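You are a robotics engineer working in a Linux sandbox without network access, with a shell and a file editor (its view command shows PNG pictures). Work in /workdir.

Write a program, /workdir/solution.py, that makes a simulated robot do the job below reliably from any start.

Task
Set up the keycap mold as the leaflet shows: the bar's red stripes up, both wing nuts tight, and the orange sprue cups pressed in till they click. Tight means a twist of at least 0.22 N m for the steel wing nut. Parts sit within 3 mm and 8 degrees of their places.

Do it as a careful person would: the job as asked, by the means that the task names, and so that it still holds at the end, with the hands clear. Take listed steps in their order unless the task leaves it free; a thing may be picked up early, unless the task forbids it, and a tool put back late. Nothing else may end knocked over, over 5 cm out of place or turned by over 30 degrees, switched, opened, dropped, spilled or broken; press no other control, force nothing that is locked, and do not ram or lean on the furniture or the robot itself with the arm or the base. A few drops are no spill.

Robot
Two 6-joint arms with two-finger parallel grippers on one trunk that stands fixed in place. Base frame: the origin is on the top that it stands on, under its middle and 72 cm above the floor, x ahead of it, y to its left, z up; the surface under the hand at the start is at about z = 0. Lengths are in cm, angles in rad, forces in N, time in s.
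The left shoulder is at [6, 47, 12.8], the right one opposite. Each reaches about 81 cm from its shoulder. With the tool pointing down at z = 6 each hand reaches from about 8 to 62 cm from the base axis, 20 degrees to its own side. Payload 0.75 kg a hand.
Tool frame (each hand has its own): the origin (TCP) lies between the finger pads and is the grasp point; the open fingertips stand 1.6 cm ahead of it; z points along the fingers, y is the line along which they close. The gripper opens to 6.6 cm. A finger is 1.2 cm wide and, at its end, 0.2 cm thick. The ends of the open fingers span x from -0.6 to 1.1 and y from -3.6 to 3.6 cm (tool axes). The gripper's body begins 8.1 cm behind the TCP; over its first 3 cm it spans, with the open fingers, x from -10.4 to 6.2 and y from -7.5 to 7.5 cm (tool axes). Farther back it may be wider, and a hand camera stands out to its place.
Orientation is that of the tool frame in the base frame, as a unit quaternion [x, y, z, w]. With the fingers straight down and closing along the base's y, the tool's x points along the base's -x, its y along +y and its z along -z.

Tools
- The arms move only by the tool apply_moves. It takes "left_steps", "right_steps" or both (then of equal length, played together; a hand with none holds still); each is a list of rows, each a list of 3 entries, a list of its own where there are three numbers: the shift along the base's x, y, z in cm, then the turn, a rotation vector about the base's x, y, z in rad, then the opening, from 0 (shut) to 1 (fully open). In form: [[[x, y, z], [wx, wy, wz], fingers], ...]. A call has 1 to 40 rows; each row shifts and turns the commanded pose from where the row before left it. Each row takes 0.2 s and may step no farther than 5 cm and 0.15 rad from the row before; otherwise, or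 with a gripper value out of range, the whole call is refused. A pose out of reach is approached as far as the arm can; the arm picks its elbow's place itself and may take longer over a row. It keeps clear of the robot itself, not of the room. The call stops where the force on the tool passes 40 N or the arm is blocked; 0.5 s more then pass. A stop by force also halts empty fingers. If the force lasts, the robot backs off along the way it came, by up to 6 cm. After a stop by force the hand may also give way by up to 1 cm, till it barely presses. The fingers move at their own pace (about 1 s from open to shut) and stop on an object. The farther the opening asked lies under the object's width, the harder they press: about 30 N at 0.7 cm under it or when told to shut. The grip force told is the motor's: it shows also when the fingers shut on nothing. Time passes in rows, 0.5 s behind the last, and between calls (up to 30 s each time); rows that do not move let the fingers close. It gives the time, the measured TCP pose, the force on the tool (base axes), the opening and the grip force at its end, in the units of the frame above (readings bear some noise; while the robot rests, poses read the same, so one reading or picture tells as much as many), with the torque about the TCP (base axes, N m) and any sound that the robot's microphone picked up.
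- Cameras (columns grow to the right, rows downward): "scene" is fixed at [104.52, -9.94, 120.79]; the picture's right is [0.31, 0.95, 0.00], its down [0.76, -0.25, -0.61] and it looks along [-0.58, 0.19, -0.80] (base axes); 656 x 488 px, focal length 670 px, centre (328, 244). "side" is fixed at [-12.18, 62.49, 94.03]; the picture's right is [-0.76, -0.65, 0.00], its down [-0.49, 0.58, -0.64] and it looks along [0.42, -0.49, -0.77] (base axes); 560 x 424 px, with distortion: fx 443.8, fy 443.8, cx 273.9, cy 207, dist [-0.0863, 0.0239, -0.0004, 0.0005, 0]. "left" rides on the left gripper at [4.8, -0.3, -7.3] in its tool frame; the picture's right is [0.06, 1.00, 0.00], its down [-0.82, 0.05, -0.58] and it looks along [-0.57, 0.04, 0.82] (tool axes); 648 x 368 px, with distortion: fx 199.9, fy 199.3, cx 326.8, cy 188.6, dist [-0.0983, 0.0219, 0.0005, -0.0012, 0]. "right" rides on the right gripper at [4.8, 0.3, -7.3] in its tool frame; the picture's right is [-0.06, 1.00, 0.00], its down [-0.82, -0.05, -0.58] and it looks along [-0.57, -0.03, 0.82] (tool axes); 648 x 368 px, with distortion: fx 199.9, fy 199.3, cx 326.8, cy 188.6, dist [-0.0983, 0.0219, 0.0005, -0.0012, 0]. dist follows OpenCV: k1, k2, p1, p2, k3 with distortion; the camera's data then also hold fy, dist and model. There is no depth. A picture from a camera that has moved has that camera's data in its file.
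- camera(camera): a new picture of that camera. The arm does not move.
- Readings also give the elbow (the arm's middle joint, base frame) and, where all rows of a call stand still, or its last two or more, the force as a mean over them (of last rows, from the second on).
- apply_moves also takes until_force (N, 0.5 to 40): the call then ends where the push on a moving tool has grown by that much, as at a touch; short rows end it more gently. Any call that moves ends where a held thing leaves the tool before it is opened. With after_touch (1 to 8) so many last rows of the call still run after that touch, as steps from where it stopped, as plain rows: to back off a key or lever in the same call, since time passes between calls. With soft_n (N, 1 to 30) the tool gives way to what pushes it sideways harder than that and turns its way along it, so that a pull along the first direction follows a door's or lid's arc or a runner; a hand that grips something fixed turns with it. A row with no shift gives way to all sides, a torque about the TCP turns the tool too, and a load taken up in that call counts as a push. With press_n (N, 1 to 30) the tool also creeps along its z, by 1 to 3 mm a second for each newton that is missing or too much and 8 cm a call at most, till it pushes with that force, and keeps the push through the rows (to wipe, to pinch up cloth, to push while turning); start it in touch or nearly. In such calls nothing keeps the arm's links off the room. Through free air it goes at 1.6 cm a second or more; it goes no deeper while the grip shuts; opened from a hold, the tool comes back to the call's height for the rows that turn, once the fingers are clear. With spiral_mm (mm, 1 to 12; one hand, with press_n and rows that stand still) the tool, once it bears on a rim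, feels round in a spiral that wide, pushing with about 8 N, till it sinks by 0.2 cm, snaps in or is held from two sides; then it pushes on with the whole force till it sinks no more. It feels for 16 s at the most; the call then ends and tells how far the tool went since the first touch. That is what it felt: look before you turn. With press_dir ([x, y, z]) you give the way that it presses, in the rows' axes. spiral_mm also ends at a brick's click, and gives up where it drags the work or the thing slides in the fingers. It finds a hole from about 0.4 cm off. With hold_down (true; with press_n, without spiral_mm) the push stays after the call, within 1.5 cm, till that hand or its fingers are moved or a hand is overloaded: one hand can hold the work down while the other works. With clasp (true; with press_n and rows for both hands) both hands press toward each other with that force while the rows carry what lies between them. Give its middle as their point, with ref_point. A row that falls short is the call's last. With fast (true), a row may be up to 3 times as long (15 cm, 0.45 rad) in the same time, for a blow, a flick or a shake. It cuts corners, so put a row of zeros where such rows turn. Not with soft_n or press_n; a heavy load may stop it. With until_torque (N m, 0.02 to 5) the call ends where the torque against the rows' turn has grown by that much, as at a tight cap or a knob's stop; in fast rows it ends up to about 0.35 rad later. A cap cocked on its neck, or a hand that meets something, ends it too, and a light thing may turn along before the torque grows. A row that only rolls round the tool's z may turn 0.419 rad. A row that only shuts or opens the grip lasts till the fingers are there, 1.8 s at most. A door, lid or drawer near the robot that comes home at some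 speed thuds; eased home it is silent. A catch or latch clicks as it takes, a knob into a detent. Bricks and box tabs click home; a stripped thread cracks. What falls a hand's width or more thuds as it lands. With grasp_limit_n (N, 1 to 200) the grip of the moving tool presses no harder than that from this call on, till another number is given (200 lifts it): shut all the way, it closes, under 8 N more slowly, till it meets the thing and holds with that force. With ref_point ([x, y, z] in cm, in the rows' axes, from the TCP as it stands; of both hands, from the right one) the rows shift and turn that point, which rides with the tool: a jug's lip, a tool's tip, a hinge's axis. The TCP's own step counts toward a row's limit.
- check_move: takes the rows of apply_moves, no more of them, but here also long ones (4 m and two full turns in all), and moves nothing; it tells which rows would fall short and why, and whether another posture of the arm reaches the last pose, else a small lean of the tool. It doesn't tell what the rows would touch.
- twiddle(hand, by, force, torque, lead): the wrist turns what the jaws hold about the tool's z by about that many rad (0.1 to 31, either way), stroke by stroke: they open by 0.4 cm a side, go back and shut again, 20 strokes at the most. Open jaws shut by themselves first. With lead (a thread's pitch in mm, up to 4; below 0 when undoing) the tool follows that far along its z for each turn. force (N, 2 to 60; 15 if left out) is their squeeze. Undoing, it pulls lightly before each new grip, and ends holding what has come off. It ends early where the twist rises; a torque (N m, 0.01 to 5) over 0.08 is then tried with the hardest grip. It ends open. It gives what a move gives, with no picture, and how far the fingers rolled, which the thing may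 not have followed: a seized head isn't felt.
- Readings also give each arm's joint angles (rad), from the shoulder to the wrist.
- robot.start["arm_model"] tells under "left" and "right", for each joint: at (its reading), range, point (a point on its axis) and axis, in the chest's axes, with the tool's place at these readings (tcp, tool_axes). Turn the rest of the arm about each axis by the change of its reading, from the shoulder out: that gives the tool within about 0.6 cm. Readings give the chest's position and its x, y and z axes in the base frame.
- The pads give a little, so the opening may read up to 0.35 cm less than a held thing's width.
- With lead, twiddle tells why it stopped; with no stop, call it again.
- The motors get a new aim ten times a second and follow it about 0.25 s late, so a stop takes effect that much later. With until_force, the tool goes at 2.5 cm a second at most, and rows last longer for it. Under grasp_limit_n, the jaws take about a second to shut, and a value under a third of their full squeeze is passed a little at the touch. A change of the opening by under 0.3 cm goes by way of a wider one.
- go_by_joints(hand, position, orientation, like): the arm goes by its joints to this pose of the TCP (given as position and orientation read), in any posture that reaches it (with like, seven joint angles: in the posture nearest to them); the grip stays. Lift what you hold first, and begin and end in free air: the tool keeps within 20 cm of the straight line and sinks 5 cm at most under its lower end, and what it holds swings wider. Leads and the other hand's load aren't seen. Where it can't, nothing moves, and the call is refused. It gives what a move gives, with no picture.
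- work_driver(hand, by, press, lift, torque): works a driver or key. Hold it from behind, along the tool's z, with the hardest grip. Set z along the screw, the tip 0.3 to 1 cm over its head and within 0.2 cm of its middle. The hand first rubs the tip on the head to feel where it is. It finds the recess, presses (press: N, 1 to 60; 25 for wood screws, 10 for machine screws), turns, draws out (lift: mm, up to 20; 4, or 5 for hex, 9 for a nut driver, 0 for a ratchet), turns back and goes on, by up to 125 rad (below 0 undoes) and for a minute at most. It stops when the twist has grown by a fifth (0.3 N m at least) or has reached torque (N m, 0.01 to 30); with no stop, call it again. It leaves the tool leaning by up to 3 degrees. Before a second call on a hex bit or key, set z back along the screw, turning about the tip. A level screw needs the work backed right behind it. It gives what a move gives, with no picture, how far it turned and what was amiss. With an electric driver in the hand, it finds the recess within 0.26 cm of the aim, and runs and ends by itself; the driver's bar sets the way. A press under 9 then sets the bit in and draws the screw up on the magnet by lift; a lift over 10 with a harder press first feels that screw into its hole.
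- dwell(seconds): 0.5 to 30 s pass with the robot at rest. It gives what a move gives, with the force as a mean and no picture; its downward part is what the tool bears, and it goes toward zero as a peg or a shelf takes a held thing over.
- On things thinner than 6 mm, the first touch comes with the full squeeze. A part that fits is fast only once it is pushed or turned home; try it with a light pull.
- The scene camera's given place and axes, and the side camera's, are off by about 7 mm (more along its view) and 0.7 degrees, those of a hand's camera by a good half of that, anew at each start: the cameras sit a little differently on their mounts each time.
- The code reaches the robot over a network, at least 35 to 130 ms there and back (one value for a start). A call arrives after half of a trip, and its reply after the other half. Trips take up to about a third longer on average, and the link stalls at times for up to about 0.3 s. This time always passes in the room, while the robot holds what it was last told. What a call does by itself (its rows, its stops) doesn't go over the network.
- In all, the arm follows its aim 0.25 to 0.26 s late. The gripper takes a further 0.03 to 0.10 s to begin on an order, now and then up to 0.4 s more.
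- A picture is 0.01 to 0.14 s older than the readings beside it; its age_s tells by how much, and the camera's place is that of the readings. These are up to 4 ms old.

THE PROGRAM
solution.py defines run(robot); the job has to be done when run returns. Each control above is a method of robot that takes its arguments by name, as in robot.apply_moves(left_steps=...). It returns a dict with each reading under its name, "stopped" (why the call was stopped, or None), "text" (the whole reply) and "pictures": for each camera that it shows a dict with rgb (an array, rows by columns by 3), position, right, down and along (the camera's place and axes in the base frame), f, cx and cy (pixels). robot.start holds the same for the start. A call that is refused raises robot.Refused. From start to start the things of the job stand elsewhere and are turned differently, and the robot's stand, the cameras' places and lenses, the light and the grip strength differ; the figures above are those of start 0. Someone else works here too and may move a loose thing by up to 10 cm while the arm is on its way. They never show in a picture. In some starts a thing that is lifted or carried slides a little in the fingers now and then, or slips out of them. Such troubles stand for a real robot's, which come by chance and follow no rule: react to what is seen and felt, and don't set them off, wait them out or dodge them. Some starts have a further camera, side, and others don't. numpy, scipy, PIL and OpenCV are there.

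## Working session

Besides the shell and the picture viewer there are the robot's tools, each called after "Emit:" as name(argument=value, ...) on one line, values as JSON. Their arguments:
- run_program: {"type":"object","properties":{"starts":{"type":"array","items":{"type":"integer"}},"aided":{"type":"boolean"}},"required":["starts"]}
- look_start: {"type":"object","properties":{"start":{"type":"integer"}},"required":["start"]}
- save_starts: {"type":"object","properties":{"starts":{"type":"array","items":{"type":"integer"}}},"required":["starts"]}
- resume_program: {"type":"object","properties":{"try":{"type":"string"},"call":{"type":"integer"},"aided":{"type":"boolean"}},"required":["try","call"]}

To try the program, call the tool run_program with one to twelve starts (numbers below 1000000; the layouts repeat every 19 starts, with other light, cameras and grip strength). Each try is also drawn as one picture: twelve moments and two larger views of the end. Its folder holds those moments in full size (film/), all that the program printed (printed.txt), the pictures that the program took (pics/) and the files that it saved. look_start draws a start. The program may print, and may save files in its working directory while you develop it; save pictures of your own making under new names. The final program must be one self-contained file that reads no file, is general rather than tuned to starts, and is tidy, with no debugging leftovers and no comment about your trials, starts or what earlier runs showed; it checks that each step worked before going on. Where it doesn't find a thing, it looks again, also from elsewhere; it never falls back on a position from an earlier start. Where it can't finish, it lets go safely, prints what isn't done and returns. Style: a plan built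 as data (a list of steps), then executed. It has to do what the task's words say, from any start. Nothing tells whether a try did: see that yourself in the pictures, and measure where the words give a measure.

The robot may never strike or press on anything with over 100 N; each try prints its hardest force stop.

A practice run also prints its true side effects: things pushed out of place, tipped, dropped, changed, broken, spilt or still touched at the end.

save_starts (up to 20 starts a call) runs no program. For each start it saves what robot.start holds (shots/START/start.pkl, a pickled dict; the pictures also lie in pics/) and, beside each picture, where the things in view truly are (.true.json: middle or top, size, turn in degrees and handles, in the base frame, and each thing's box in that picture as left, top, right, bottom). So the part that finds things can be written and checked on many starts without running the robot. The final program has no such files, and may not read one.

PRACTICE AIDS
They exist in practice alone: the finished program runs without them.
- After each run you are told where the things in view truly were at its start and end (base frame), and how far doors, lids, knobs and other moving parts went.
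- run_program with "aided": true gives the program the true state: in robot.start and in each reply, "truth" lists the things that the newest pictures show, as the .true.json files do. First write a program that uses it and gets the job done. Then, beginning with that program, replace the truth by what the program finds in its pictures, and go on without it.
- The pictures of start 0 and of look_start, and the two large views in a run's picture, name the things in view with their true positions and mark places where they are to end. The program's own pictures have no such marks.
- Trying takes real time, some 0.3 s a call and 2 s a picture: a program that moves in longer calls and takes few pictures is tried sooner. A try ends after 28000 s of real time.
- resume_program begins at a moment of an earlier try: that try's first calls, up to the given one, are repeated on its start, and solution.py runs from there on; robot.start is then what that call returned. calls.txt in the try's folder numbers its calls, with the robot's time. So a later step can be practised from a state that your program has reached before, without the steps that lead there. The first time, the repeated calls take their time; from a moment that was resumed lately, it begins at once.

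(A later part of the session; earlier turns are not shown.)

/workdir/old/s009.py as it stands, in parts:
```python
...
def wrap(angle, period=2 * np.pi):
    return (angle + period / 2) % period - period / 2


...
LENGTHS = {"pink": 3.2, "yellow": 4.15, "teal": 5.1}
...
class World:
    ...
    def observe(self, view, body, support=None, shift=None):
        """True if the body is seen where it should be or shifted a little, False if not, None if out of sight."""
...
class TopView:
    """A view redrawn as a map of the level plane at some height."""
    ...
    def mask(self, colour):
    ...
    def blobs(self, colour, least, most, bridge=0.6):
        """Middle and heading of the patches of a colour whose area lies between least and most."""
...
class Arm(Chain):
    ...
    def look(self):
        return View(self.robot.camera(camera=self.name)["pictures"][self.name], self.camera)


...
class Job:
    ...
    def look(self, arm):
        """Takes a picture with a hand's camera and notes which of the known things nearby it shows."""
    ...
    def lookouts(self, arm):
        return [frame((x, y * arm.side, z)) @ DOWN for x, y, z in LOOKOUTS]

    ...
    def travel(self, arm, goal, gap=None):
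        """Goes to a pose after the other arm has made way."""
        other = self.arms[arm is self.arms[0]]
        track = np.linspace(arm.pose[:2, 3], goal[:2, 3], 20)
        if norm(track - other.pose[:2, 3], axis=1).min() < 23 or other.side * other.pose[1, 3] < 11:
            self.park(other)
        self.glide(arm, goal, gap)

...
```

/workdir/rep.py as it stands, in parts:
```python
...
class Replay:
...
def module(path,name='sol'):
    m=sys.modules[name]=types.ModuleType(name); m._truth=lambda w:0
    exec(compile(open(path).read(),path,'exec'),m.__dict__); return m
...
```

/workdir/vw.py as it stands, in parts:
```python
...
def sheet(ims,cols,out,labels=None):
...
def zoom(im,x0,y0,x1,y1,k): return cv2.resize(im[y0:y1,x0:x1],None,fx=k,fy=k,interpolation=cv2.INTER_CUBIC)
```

View /workdir/v/a.png

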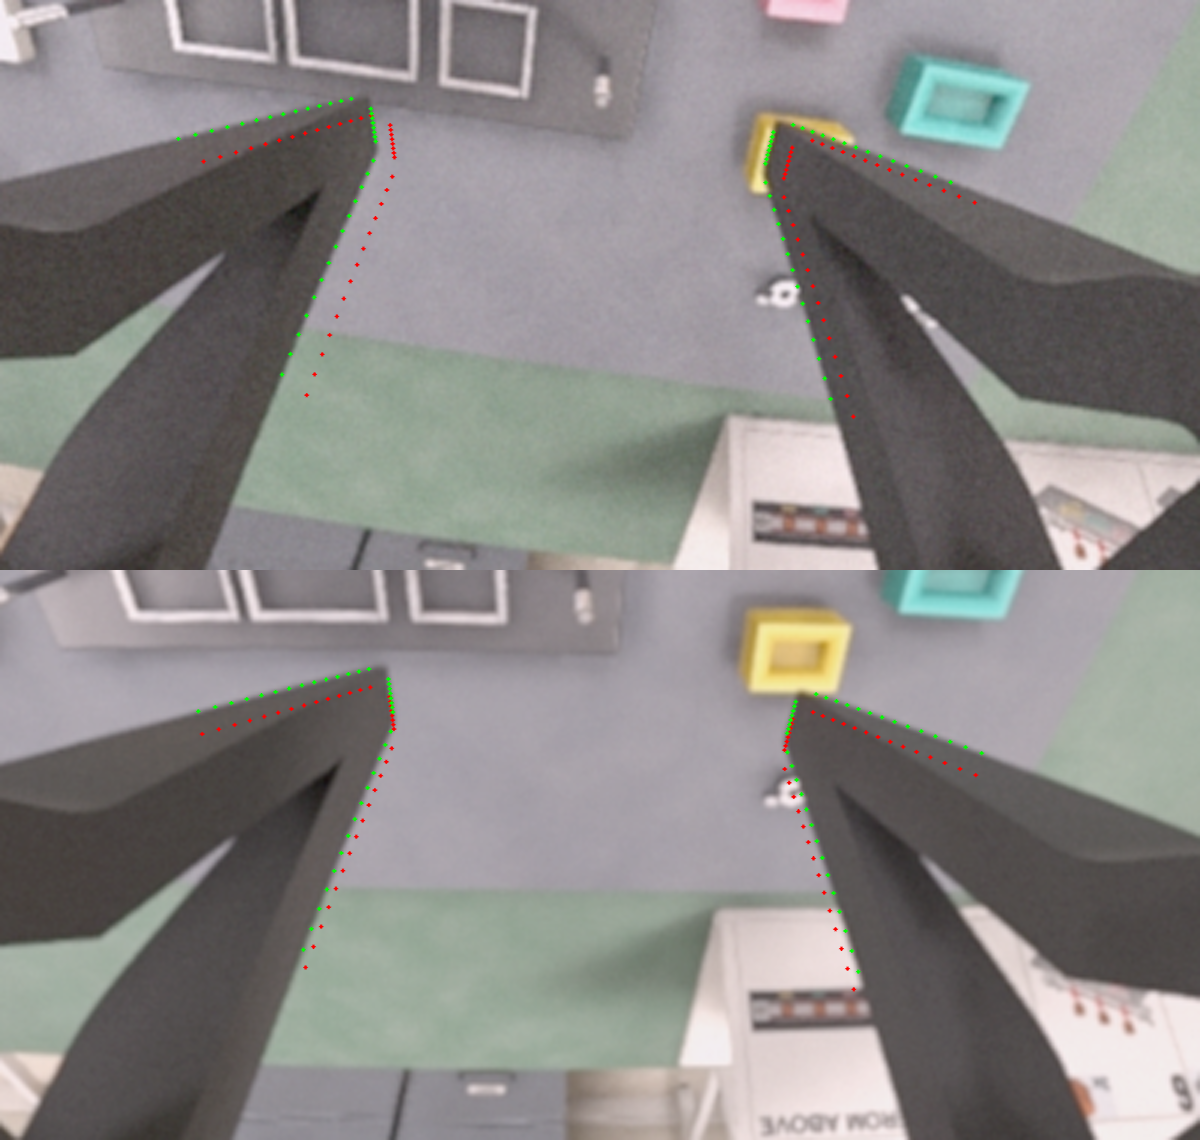

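```bash
cd /workdir && cat t6.py | head -40; cat > n6.py <<'E'
from rep import *; from vw import *
m=module('old/s009.py'); from sol import *
np.set_printoptions(precision=2,suppress=True,linewidth=200)
ims=[]
for s in (8,9,7):
    r=Replay(f'runs/009_start{s}'); j=Job(r); arm=j.arms[0]
    j.travel(arm,j.lookouts(arm)[0],6.6); v=arm.look(); j.world.observe(v,arm)
    t=TopView(v,2.1)
    print(s,{c:[p for p,_ in t.blobs(c,.1,4.5) if abs(p[0]-25)<5 and abs(p[1])<12] for c in LENGTHS})
    ims+=[zoom(np.clip(v.rgb,0,255).astype('uint8'),130,40,400,150,2),zoom((np.dstack([t.mask(c) for c in LENGTHS])*255).astype('uint8'),200,70,380,140,3)]
    for c,(h,l,sat) in t.HUES.items():
        k=(abs(wrap(t.hue-h,360))<35)&(t.saturation>.1)&(abs(t.places[...,0]-24.5)<2.5)&(abs(t.places[...,1]-1)<11)&t.valid
        if c in LENGTHS: print('  ',c,k.sum(),np.median(wrap(t.hue[k]-h,360)),np.percentile(t.saturation[k],[50,90]))
sheet(ims,2,'v/a.png')
E
python3 n6.py
```

```text
import pickle,time,sys,json
exec(''.join(open(f'src/{n}.py').read() for n in ['a_geometry','b_kit','c_vision','d_world','e_find']))
np.set_printoptions(precision=2,suppress=True,linewidth=200)
rp=lambda r,h:frame(r[h+'_position'],Rotation.from_quat(r[h+'_orientation']).as_matrix())
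TR=[('base',None,27.2,1.5,90),('bar',Bar(),18.7,1.5,90),('pink',Block('pink'),22.2,20.5,-86),('teal',Block('teal'),26.2,29,-89),('yel',Block('yellow'),30.2,22.5,-87),('cs',Core('pink'),29.7,-25.5,-93),('cl',Core('teal'),21.7,-18.5,-89),('cm',Core('yellow'),29.2,-17.5,-91),('n',Nut(),38.2,24.5,0),('n',Nut(),38.2,31.5,0),('c',Cup(),38.2,-22.5,0),('c',Cup(),38.2,-27.8,0),('c',Cup(),38.2,-33.1,0)]
for s in range(20):
    st=pickle.load(open(f'shots/{s}/start.pkl','rb'));t=time.time()
    w=World();V=[]
    for h in ['left','right']:
        a=Chain(w,h,st);c=Body(w,h);w.members+=[a,c]
        v=View(st['pictures'][h],c);c.put(a,inv(rp(st,h))@v.given_pose,[.3,.3,.45,.005,.005,.005]);V.append(v)
    for n,sh,*_ in TR: w.add_thing(n,sh)
    o=[]
    for v in V: assert w.observe(v,v.camera.parent)
    b=w.things[0];G=[]
    for v in V:
        if find_base(v,b): G=[v]+[u for u in V if u is not v and w.observe(u,b,.75)];break
    for p,tr in zip(w.things,TR):
        if p is not b: any(find_part(v,p) for v in G)
        if not p.known: o.append(p.name+' --');continue
        T=level((27.2,1.5),.9,np.pi/2)@inv(b.pose)@p.pose if p is not b else b.pose
        e=min(norm(T[:2,3]-x[2:4]) for x in TR if x[0]==tr[0]);a=np.degrees(wrap(yaw_of(T)-np.radians(tr[4]),getattr(p.shape,'period',2*np.pi)))
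        o.append('%s %.1f/%.0f'%(p.name,e,a))
    print(s,len(G),'%.1fs'%(time.time()-t),' | '.join(o))
8 {'pink': [], 'yellow': [array([25.05, -2.99])], 'teal': [array([25.55,  2.61])]}
   pink 200 -2.188446 [0.21 0.32]
   teal 97 12.750519 [0.32 0.48]
   yellow 114 -8.403069 [0.38 0.53]
9 {'pink': [], 'yellow': [array([24.5 , -6.05])], 'teal': [array([24.38,  0.24])]}
   pink 185 -1.203949 [0.22 0.32]
   teal 106 11.589821 [0.35 0.48]
   yellow 121 -7.51033 [0.37 0.48]
7 {'pink': [array([23.58,  8.33])], 'yellow': [array([23.91, -3.67])], 'teal': [array([23.72,  2.31])]}
   pink 126 10.052536 [0.25 0.34]
   teal 107 2.0869598 [0.38 0.52]
   yellow 190 -7.403885 [0.22 0.55]
```

Emit:
save_starts(starts=[100,101,102,103,104,105,106,107,108,109,110,111,112,113,114,115,116,117,118,119])

```text
shots/100: start.pkl, pics/000_scene.true.json, pics/000_right.true.json, pics/000_left.true.json, pics/000_side.true.json
shots/101: start.pkl, pics/000_scene.true.json, pics/000_right.true.json, pics/000_left.true.json, pics/000_side.true.json
shots/102: start.pkl, pics/000_scene.true.json, pics/000_right.true.json, pics/000_left.true.json, pics/000_side.true.json
shots/103: start.pkl, pics/000_scene.true.json, pics/000_right.true.json, pics/000_left.true.json, pics/000_side.true.json
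shots/104: start.pkl, pics/000_scene.true.json, pics/000_right.true.json, pics/000_left.true.json, pics/000_side.true.json
shots/105: start.pkl, pics/000_scene.true.json, pics/000_right.true.json, pics/000_left.true.json, pics/000_side.true.json
shots/106: start.pkl, pics/000_scene.true.json, pics/000_right.true.json, pics/000_left.true.json, pics/000_side.true.json
shots/107: start.pkl, pics/000_scene.true.json, pics/000_right.true.json, pics/000_left.true.json, pics/000_side.true.json
shots/108: start.pkl, pics/000_scene.true.json, pics/000_right.true.json, pics/000_left.true.json, pics/000_side.true.json
shots/109: start.pkl, pics/000_scene.true.json, pics/000_right.true.json, pics/000_left.true.json, pics/000_side.true.json
shots/110: start.pkl, pics/000_scene.true.json, pics/000_right.true.json, pics/000_left.true.json, pics/000_side.true.json
shots/111: start.pkl, pics/000_scene.true.json, pics/000_right.true.json, pics/000_left.true.json, pics/000_side.true.json
shots/112: start.pkl, pics/000_scene.true.json, pics/000_right.true.json, pics/000_left.true.json, pics/000_side.true.json
shots/113: start.pkl, pics/000_scene.true.json, pics/000_right.true.json, pics/000_left.true.json, pics/000_side.true.json
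shots/114: start.pkl, pics/000_scene.true.json, pics/000_right.true.json, pics/000_left.true.json, pics/000_side.true.json
shots/115: start.pkl, pics/000_scene.true.json, pics/000_right.true.json, pics/000_left.true.json, pics/000_side.true.json
shots/116: start.pkl, pics/000_scene.true.json, pics/000_right.true.json, pics/000_left.true.json, pics/000_side.true.json
shots/117: start.pkl, pics/000_scene.true.json, pics/000_right.true.json, pics/000_left.true.json, pics/000_side.true.json
shots/118: start.pkl, pics/000_scene.true.json, pics/000_right.true.json, pics/000_left.true.json, pics/000_side.true.json
shots/119: start.pkl, pics/000_scene.true.json, pics/000_right.true.json, pics/000_left.true.json, pics/000_side.true.json
```

View /workdir/v/a.png

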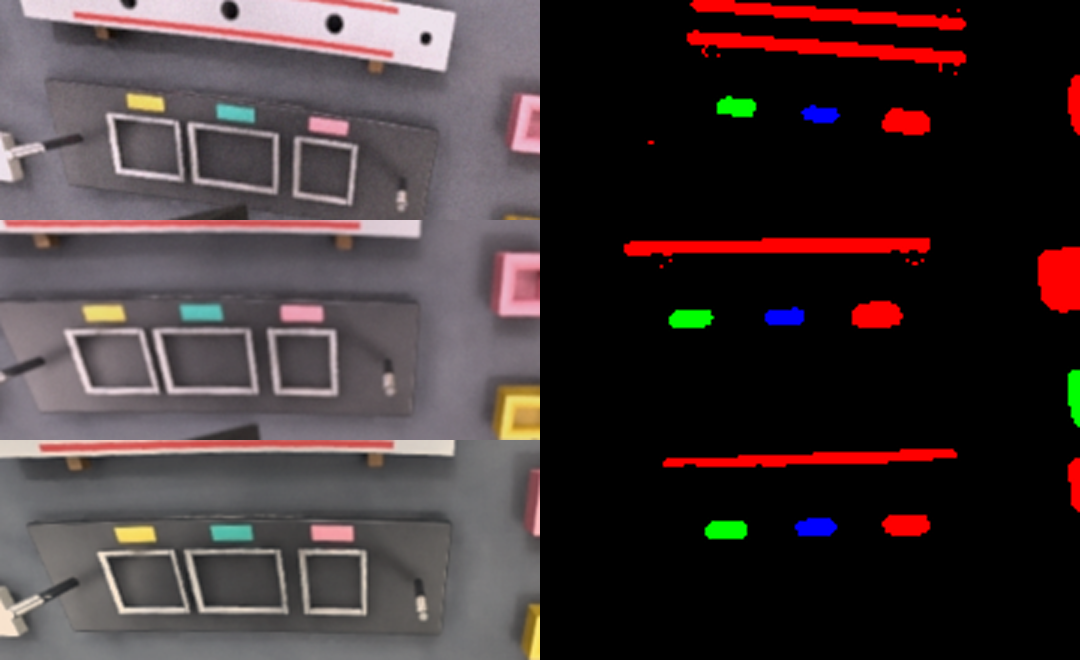

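```bash
cd /workdir && cat > n7.py <<'E'
from rep import *; from vw import *
import glob
np.set_printoptions(precision=2,suppress=True,linewidth=200)
def old(rgb):
    some = cv2.blur(rgb, (5, 5))[::4, ::4].reshape(-1, 3)
    return np.median(some[(np.ptp(some, axis=1) < 0.2 * some.max(1)) & (some.min(1) > 60) & (some.max(1) < 220)],0)
def new(rgb):
    some = cv2.blur(rgb, (5, 5))[::4, ::4].reshape(-1, 3)
    dark=some[np.argsort(some.sum(1))[:len(some)//4]].mean(0)
    b=some/dark
    k=(np.ptp(b,axis=1)<.13*b.max(1))&(b.min(1)>1.6)&(some.max(1)<220)
    return dark,np.median(some[k],0),k.mean()
for run in ['009_start8','009_start9','009_start7','009_start10','009_start1','009_start3','008_start4']:
    fs=sorted(glob.glob(f'runs/{run}/pics/*left.png')); fs=fs[::max(1,len(fs)//14)]
    R=[(old(x),*new(x)) for x in (cv2.imread(f)[:,:,::-1].astype('f') for f in fs)]
    o=run
    for i,n in enumerate(('old','dark','new')):
        a=np.array([r[i] for r in R]); c=a[:,[0,2]]/a[:,1:2]
        o+=' | %s %s±%s L%d-%d'%(n,c.mean(0),c.std(0),a[:,1].min(),a[:,1].max())
    print(o,'%.2f'%min(r[3] for r in R))
sheet([cv2.resize(cv2.imread(f'shots/{s}/pics/000_left.png')[:,:,::-1],None,fx=.5,fy=.5,interpolation=cv2.INTER_AREA) for s in range(100,120)],5,'v/a.png')
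E
python3 n7.py
```

```text
009_start8 | old [0.95 0.95]±[0.02 0.02] L115-135 | dark [1.08 0.93]±[0.01 0.01] L27-34 | new [1.05 0.98]±[0.01 0.01] L79-152 0.16
009_start9 | old [0.95 0.94]±[0.01 0.01] L116-145 | dark [1.09 0.92]±[0.01 0.  ] L27-37 | new [1.07 0.95]±[0.01 0.03] L99-147 0.14
009_start7 | old [0.92 1.09]±[0.01 0.02] L104-134 | dark [0.96 1.01]±[0.01 0.02] L31-42 | new [0.93 1.08]±[0.02 0.03] L77-134 0.12
009_start10 | old [1.03 0.95]±[0.02 0.02] L136-161 | dark [1.14 0.88]±[0.01 0.01] L30-42 | new [1.11 0.92]±[0.01 0.02] L76-102 0.08
009_start1 | old [1.   0.97]±[0.02 0.03] L111-137 | dark [1.09 0.9 ]±[0.02 0.01] L28-36 | new [1.07 0.95]±[0.02 0.03] L70-130 0.09
009_start3 | old [1.02 0.96]±[0.01 0.02] L125-143 | dark [1.09 0.87]±[0.01 0.01] L33-41 | new [1.07 0.92]±[0.02 0.04] L83-131 0.10
008_start4 | old [0.93 1.03]±[0.01 0.01] L135-178 | dark [0.97 0.96]±[0.01 0.01] L36-50 | new [0.94 1.03]±[0.01 0.03] L110-180 0.11
```

View /workdir/v/a.png

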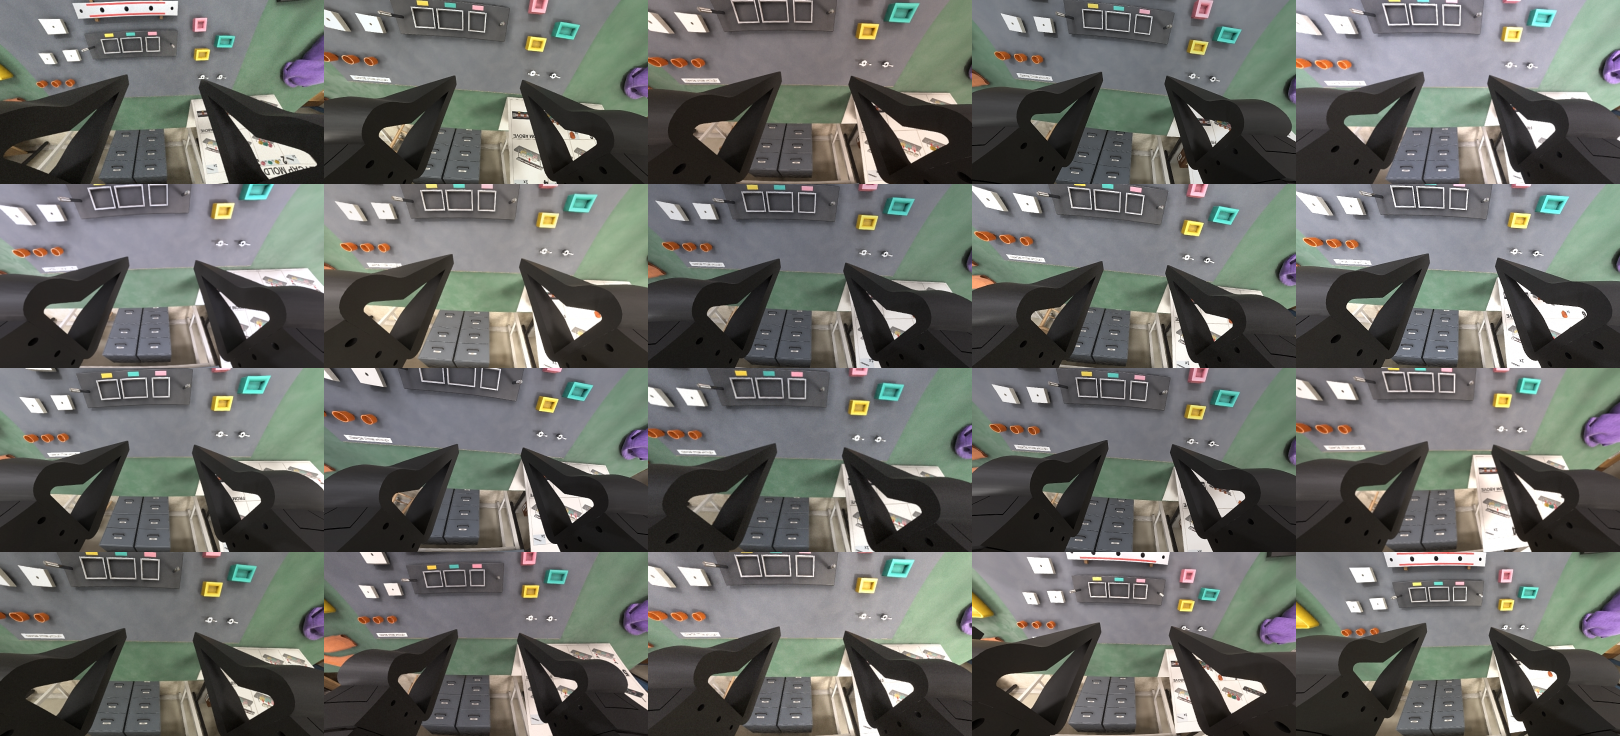

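```bash
cd /workdir && wc -l src/*.py dev.py && cat src/a_geometry.py src/b_kit.py
```

```text
   77 src/a_geometry.py
  192 src/b_kit.py
  157 src/c_vision.py
  232 src/d_world.py
  133 src/e_find.py
  159 src/f_arm.py
  389 src/g_job.py
   74 dev.py
 1413 total
"""Sets up the keycap mold: blocks, cores, clamp bar, wing nuts and sprue cups.

The hand cameras fit edge models of the kit's parts. One Kalman filter holds the parts' poses,
the arms' joint errors and the cameras' mounts. Lengths are in cm, angles in rad.
"""
import itertools
import re

import cv2
import numpy as np
from numpy.linalg import inv, norm
from scipy.spatial.transform import Rotation


class Trouble(Exception):
    """A step did not work out."""


# ---------------------------------------------------------------- geometry

def frame(shift=(0, 0, 0), turn=(0, 0, 0)):
    """A 4x4 pose from a shift and a rotation vector or matrix."""
    pose = np.eye(4)
    turn = np.array(turn, float)
    pose[:3, :3] = cv2.Rodrigues(turn)[0] if turn.ndim == 1 else Rotation.from_matrix(turn).as_matrix()
    pose[:3, 3] = shift
    return pose


def turn_of(pose):
    return Rotation.from_matrix(pose[:3, :3]).as_rotvec()


def tilt_of(pose):
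    return np.arccos(np.clip(pose[2, 2], -1, 1))


def yaw_of(pose):
    return np.arctan2(pose[1, 0], pose[0, 0])


def wrap(angle, period=2 * np.pi):
    return (angle + period / 2) % period - period / 2


def raised(pose, by):
    return frame((0, 0, by)) @ pose


def transform(pose, points):
    return np.asarray(points, float) @ pose[:3, :3].T + pose[:3, 3]


def exp_twists(twists):
    """Rotation matrices and shifts of many twists (shift part first)."""
    v, w = twists[:, :3], twists[:, 3:]
    a = np.maximum(norm(w, axis=1, keepdims=True), 1e-4)
    wv = np.cross(w, v)
    shifts = v + (1 - np.cos(a)) / a ** 2 * wv + (a - np.sin(a)) / a ** 3 * np.cross(w, wv)
    return Rotation.from_rotvec(w).as_matrix(), shifts


def exp_twist(twist):
    turns, shifts = exp_twists(np.asarray(twist, float)[None])
    return np.block([[turns[0], shifts.T], [0, 0, 0, 1]])


def log_twist(pose):
    p, w = pose[:3, 3], turn_of(pose)
    return np.r_[p - np.cross(w, p) / 2 + np.cross(w, np.cross(w, p)) / 12, w]


def adjoint(pose):
    turn = pose[:3, :3]
    return np.block([[turn, np.cross(pose[:3, 3], turn.T).T], [np.zeros((3, 3)), turn]])


# ---------------------------------------------------------------- the kit
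# A part's frame lies under its middle, z up; the fingers close along its y; it goes into its seat by entry.
# A stage of that way is a height above the seat to aim at, and one that the part must then be below.
# An edge is a row of point and tangent; seen by the eye, its colour lies to the tangent's left.

BOARD_TOP = 0.9
PLATE, RIM, STUD_TOP, STUD_SPAN = 1.2, 0.5, 6.8, 11.2
BLOCK_TOP, CORE_TOP, BAR_TOP = 3.4, 4.4, 5.2  # above the base's foot, as are PLATE and STUD_TOP
PITCH = 0.1
STATIONS = (-6.0, 0.0, 6.0)
LENGTHS = {"pink": 3.2, "yellow": 4.15, "teal": 5.1}
CHANNELS = {"light": (1 / 3, 1 / 3, 1 / 3), "red": (1, -1, 0), "pink": (1, -1, 0), "teal": (-1, 1, 0),
            "yellow": (0.5, 0.5, -1), "orange": (1, 0, -1)}


def segment(a, b, count, trim=0.2):
    a, b = np.array(a, float), np.array(b, float)
    length = norm(b - a)
    trim = min(trim, length / 3)
    along = np.linspace(trim, length - trim, count)[:, None]
    return np.c_[a + along * (b - a) / length, np.tile((b - a) / length, (count, 1))]


def rectangle(middle, half_x, half_y, counts, trim=0.2):
    corners = np.array([(-1, -1, 0), (1, -1, 0), (1, 1, 0), (-1, 1, 0)]) * (half_x, half_y, 0) + middle
    return np.vstack([segment(corners[i], corners[(i + 1) % 4], counts[i % 2], trim) for i in range(4)])


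def arc(middle, radius, count, start=0.0, span=2 * np.pi):
    a = start + (np.arange(count) + 0.5) * span / count
    return np.c_[radius * np.c_[np.cos(a), np.sin(a), 0 * a] + middle, -np.sin(a), np.cos(a), 0 * a]


def reverse(edges):
    return edges * (1, 1, 1, -1, -1, -1)


def box_silhouette(middle, half, eye):
    """The edges between the faces of a box that the eye sees and those that it doesn't."""
    half = np.array(half)
    faces = [(n, n @ (eye - middle) > abs(n) @ half) for n in np.vstack([np.eye(3), -np.eye(3)])]
    edges = []
    for (a, sees_a), (b, sees_b) in itertools.product(faces, faces):
        if sees_a and not sees_b and a @ b == 0:
            centre, reach = middle + (a + b) * half, np.cross(a, b) * half
            edges.append(segment(centre - reach, centre + reach, 2 + int(5 * norm(reach)), 0.3))
    return np.vstack(edges or [np.zeros((0, 6))])


def cone_silhouette(low, high, eye):
    """The outline of a cut cone around the z axis; low and high are its ends' (radius, z)."""
    toward = np.arctan2(eye[1], eye[0])
    radius = low[0] + (high[0] - low[0]) * (eye[2] - low[1]) / (high[1] - low[1])
    seen = np.arccos(np.clip(radius / max(norm(eye[:2]), 1e-6), -1, 1))
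    near, far = (toward - seen, 2 * seen), (toward + seen, 2 * (np.pi - seen))
    top, bottom = ((0, 0, high[1]), high[0]), ((0, 0, low[1]), low[0])
    edges = [arc(*top, 24, *far) if eye[2] > high[1] else reverse(arc(*top, 14, *near)),
             reverse(arc(*bottom, 20, *far)) if eye[2] < low[1] else arc(*bottom, 1 + int(10 * seen), *near)]
    if 1 < seen < 2:
        for side, ends in ((1, (low, high)), (-1, (high, low))):
            x, y = np.cos(toward + side * seen), np.sin(toward + side * seen)
            edges.append(segment(*[(r * x, r * y, z) for r, z in ends], 4))
    return np.vstack(edges)


class Shape:
    seen, found = 0.6, 0.8  # the share of its edges that must show where it is expected, and where it is sought
    period = np.pi  # it looks the same when turned so far
    symmetry = np.pi  # it fits its seat when turned so far


class Base(Shape):
    """The clamp base. A coloured tag beside each of its pockets tells which block goes there."""

    def __init__(self, colours):
        self.stations = dict(zip(colours, STATIONS))
        self.solids = [((0, 0, PLATE / 2), (13, 3.6, PLATE / 2))]
        self.solids += [((x, 0, STUD_TOP / 2), (0.35, 0.35, STUD_TOP / 2)) for x in (-STUD_SPAN, STUD_SPAN)]
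        self.solids += [((x, 0, PLATE + RIM / 2), (LENGTHS[colour] / 2 + 0.38, 1.98, RIM / 2))
                        for colour, x in self.stations.items()]

    def outline(self, eye):
        for colour, x in self.stations.items():
            yield colour, rectangle((x, 2.8, PLATE), 1.2, 0.4, (8, 4))
            yield "light", rectangle((x, 0, PLATE + RIM), LENGTHS[colour] / 2 + 0.375, 1.975, (10, 8), 0.45)
            yield "light", reverse(rectangle((x, 0, PLATE + RIM), LENGTHS[colour] / 2 + 0.07, 1.67, (10, 8)))


class Block(Shape):
    height, width, grip_depth, entry = 2.2, 3.2, 1.3, RIM
    stages = [(-0.1, 0.2)]

    def __init__(self, colour):
        self.colour, self.length = colour, LENGTHS[colour]
        self.solids = [((0, 0, 1.1), (self.length / 2, 1.6, 1.1))]
        if self.length == self.width:
            self.period = np.pi / 2

    def outline(self, eye):
        yield self.colour, box_silhouette(*self.solids[0], eye)


class Core(Shape):
    height, width, grip_depth, entry, colour, found = 1.6, 3.2, 0.8, 0.6, "white", 0.9
    stages = [(0.0, 0.3)]

    def __init__(self, station):
        self.length = LENGTHS[station]
        half = (self.height - self.entry) / 2
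        self.solids = [((0, 0, self.entry + half), (self.length / 2, 1.6, half))]
        if self.length == self.width:
            self.period = np.pi / 2

    def outline(self, eye):
        yield "light", box_silhouette(*self.solids[0], eye)
        top = rectangle((0, 0, self.height), self.length / 2, 1.6, (8, 8))
        sight = eye - top[:, :3]
        yield "light", top[np.cross(sight, top[:, 3:])[:, 2] > 0.02 * (sight ** 2).sum(1)]  # above a side in full view
        yield "light", reverse(arc((0, 0, self.height), 0.2, 12))


class Bar(Shape):
    height, width, length, grip_depth, entry, colour = 0.8, 3.0, 25.2, 0.68, STUD_TOP - CORE_TOP, "red"
    stages = [(entry - 0.6, entry - 0.3), (-0.2, 0.13)]
    solids = [((0, 0, 0.4), (12.6, 1.5, 0.4))]

    def outline(self, eye):
        yield "light", rectangle((0, 0, 0.8), 12.6, 1.5, (30, 6))
        for side in (-1, 1):
            yield "red", rectangle((0, side * 1.125, 0.8), 9.5, 0.175, (24, 2))
            yield "light", reverse(arc((side * STUD_SPAN, 0, 0.8), 0.35, 12))
        for x in STATIONS:
            yield "light", reverse(arc((x, 0, 0.8), 0.525, 20))


class Nut(Shape):
    height, width, length, grip_depth, entry, colour = 1.9, 3.6, 1.6, 1.35, 1.0, "steel"
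    seen, found, symmetry = 0.45, 0.66, np.pi / 4
    stages = [(0.4, 0.7), (0.05, 0.4)]
    solids = [((0, 0, 0.5), (0.75, 0.75, 0.5))] + [((0, y, 1.2), (0.15, 0.5, 0.7)) for y in (-1.3, 1.3)]
    WING = [(0.6, 1.0), (1.24, 1.9), (1.8, 1.9), (1.8, 1.0), (0.8, 0.2)]

    def outline(self, eye):
        yield "light", reverse(arc((0, 0, self.entry), 0.31, 16))
        if norm(eye[:2]) > 2:
            yield "any", arc((0, 0, 0), 0.8, 16, np.arctan2(eye[1], eye[0]) - 1.2, 2.4)
        for side in (-1, 1):
            yield "any", arc((0, 0, self.entry), 0.8, 9, side * np.pi / 2 + 0.6, np.pi - 1.2)
            for x in (-0.15, 0.15):
                corners = [(x, side * y, z) for y, z in self.WING[:5 if x * eye[0] > 0.3 else 3]]
                for a, b in zip(corners, corners[1:]):
                    yield "any", segment(a, b, 1 + int(4 * norm(np.subtract(a, b))), 0.15)


class Cup(Shape):
    height, width, length, grip_depth, entry, colour = 2.2, 2.3, 2.3, 1.05, 0.7, "orange"
    period = symmetry = np.pi / 4
    stages = [(0.1, 0.4)]
    solids = [((0, 0, 1.45), (1.1, 1.1, 0.75)), ((0, 0, 0.35), (0.5, 0.5, 0.35))]

    def outline(self, eye):
        yield "orange", cone_silhouette((1.05, self.entry), (1.15, self.height), eye)
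        yield "light", reverse(arc((0, 0, self.height), 0.97, 20))


class Fingers(Shape):
    """The two fingers in the tool's frame."""
    TIP, MIDDLE = 1.6, 0.26
    solids = []
    gap = 6.6

    def corners(self, outer, inner):
        """The silhouette of the finger at +y, so far up its outer and its inner ridge."""
        y = self.gap / 2 + 0.01
        ridge, front, back = np.array([(0.76, y + 0.15, self.TIP), (0.76, y, self.TIP), (-0.23, y, self.TIP)])
        return np.array([ridge + outer * np.array((0.204, 0.43, -1)), ridge, front, back,
                         back + inner * np.array((-0.347, 0.093, -1))])

    @classmethod
    def hull(cls, gap):
        """Points on and in both fingers."""
        return np.array([(x, side * (gap / 2 + y), cls.TIP - up) for up in np.arange(0, 5.5, 0.75) for side in (-1, 1)
                         for x in np.linspace(-0.23 - 0.35 * up, 0.76 + 0.2 * up, 5)
                         for y in np.linspace(0, 0.15 + 0.43 * up, 3)])

    def outline(self, eye):
        c = self.corners(3, 4)
        edges = reverse(np.vstack([segment(c[0], c[1], 14), segment(c[2], c[3], 8), segment(c[3], c[4], 14)]))
        yield "light", edges
        yield "light", edges * (1, -1, 1, -1, 1, -1)
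```

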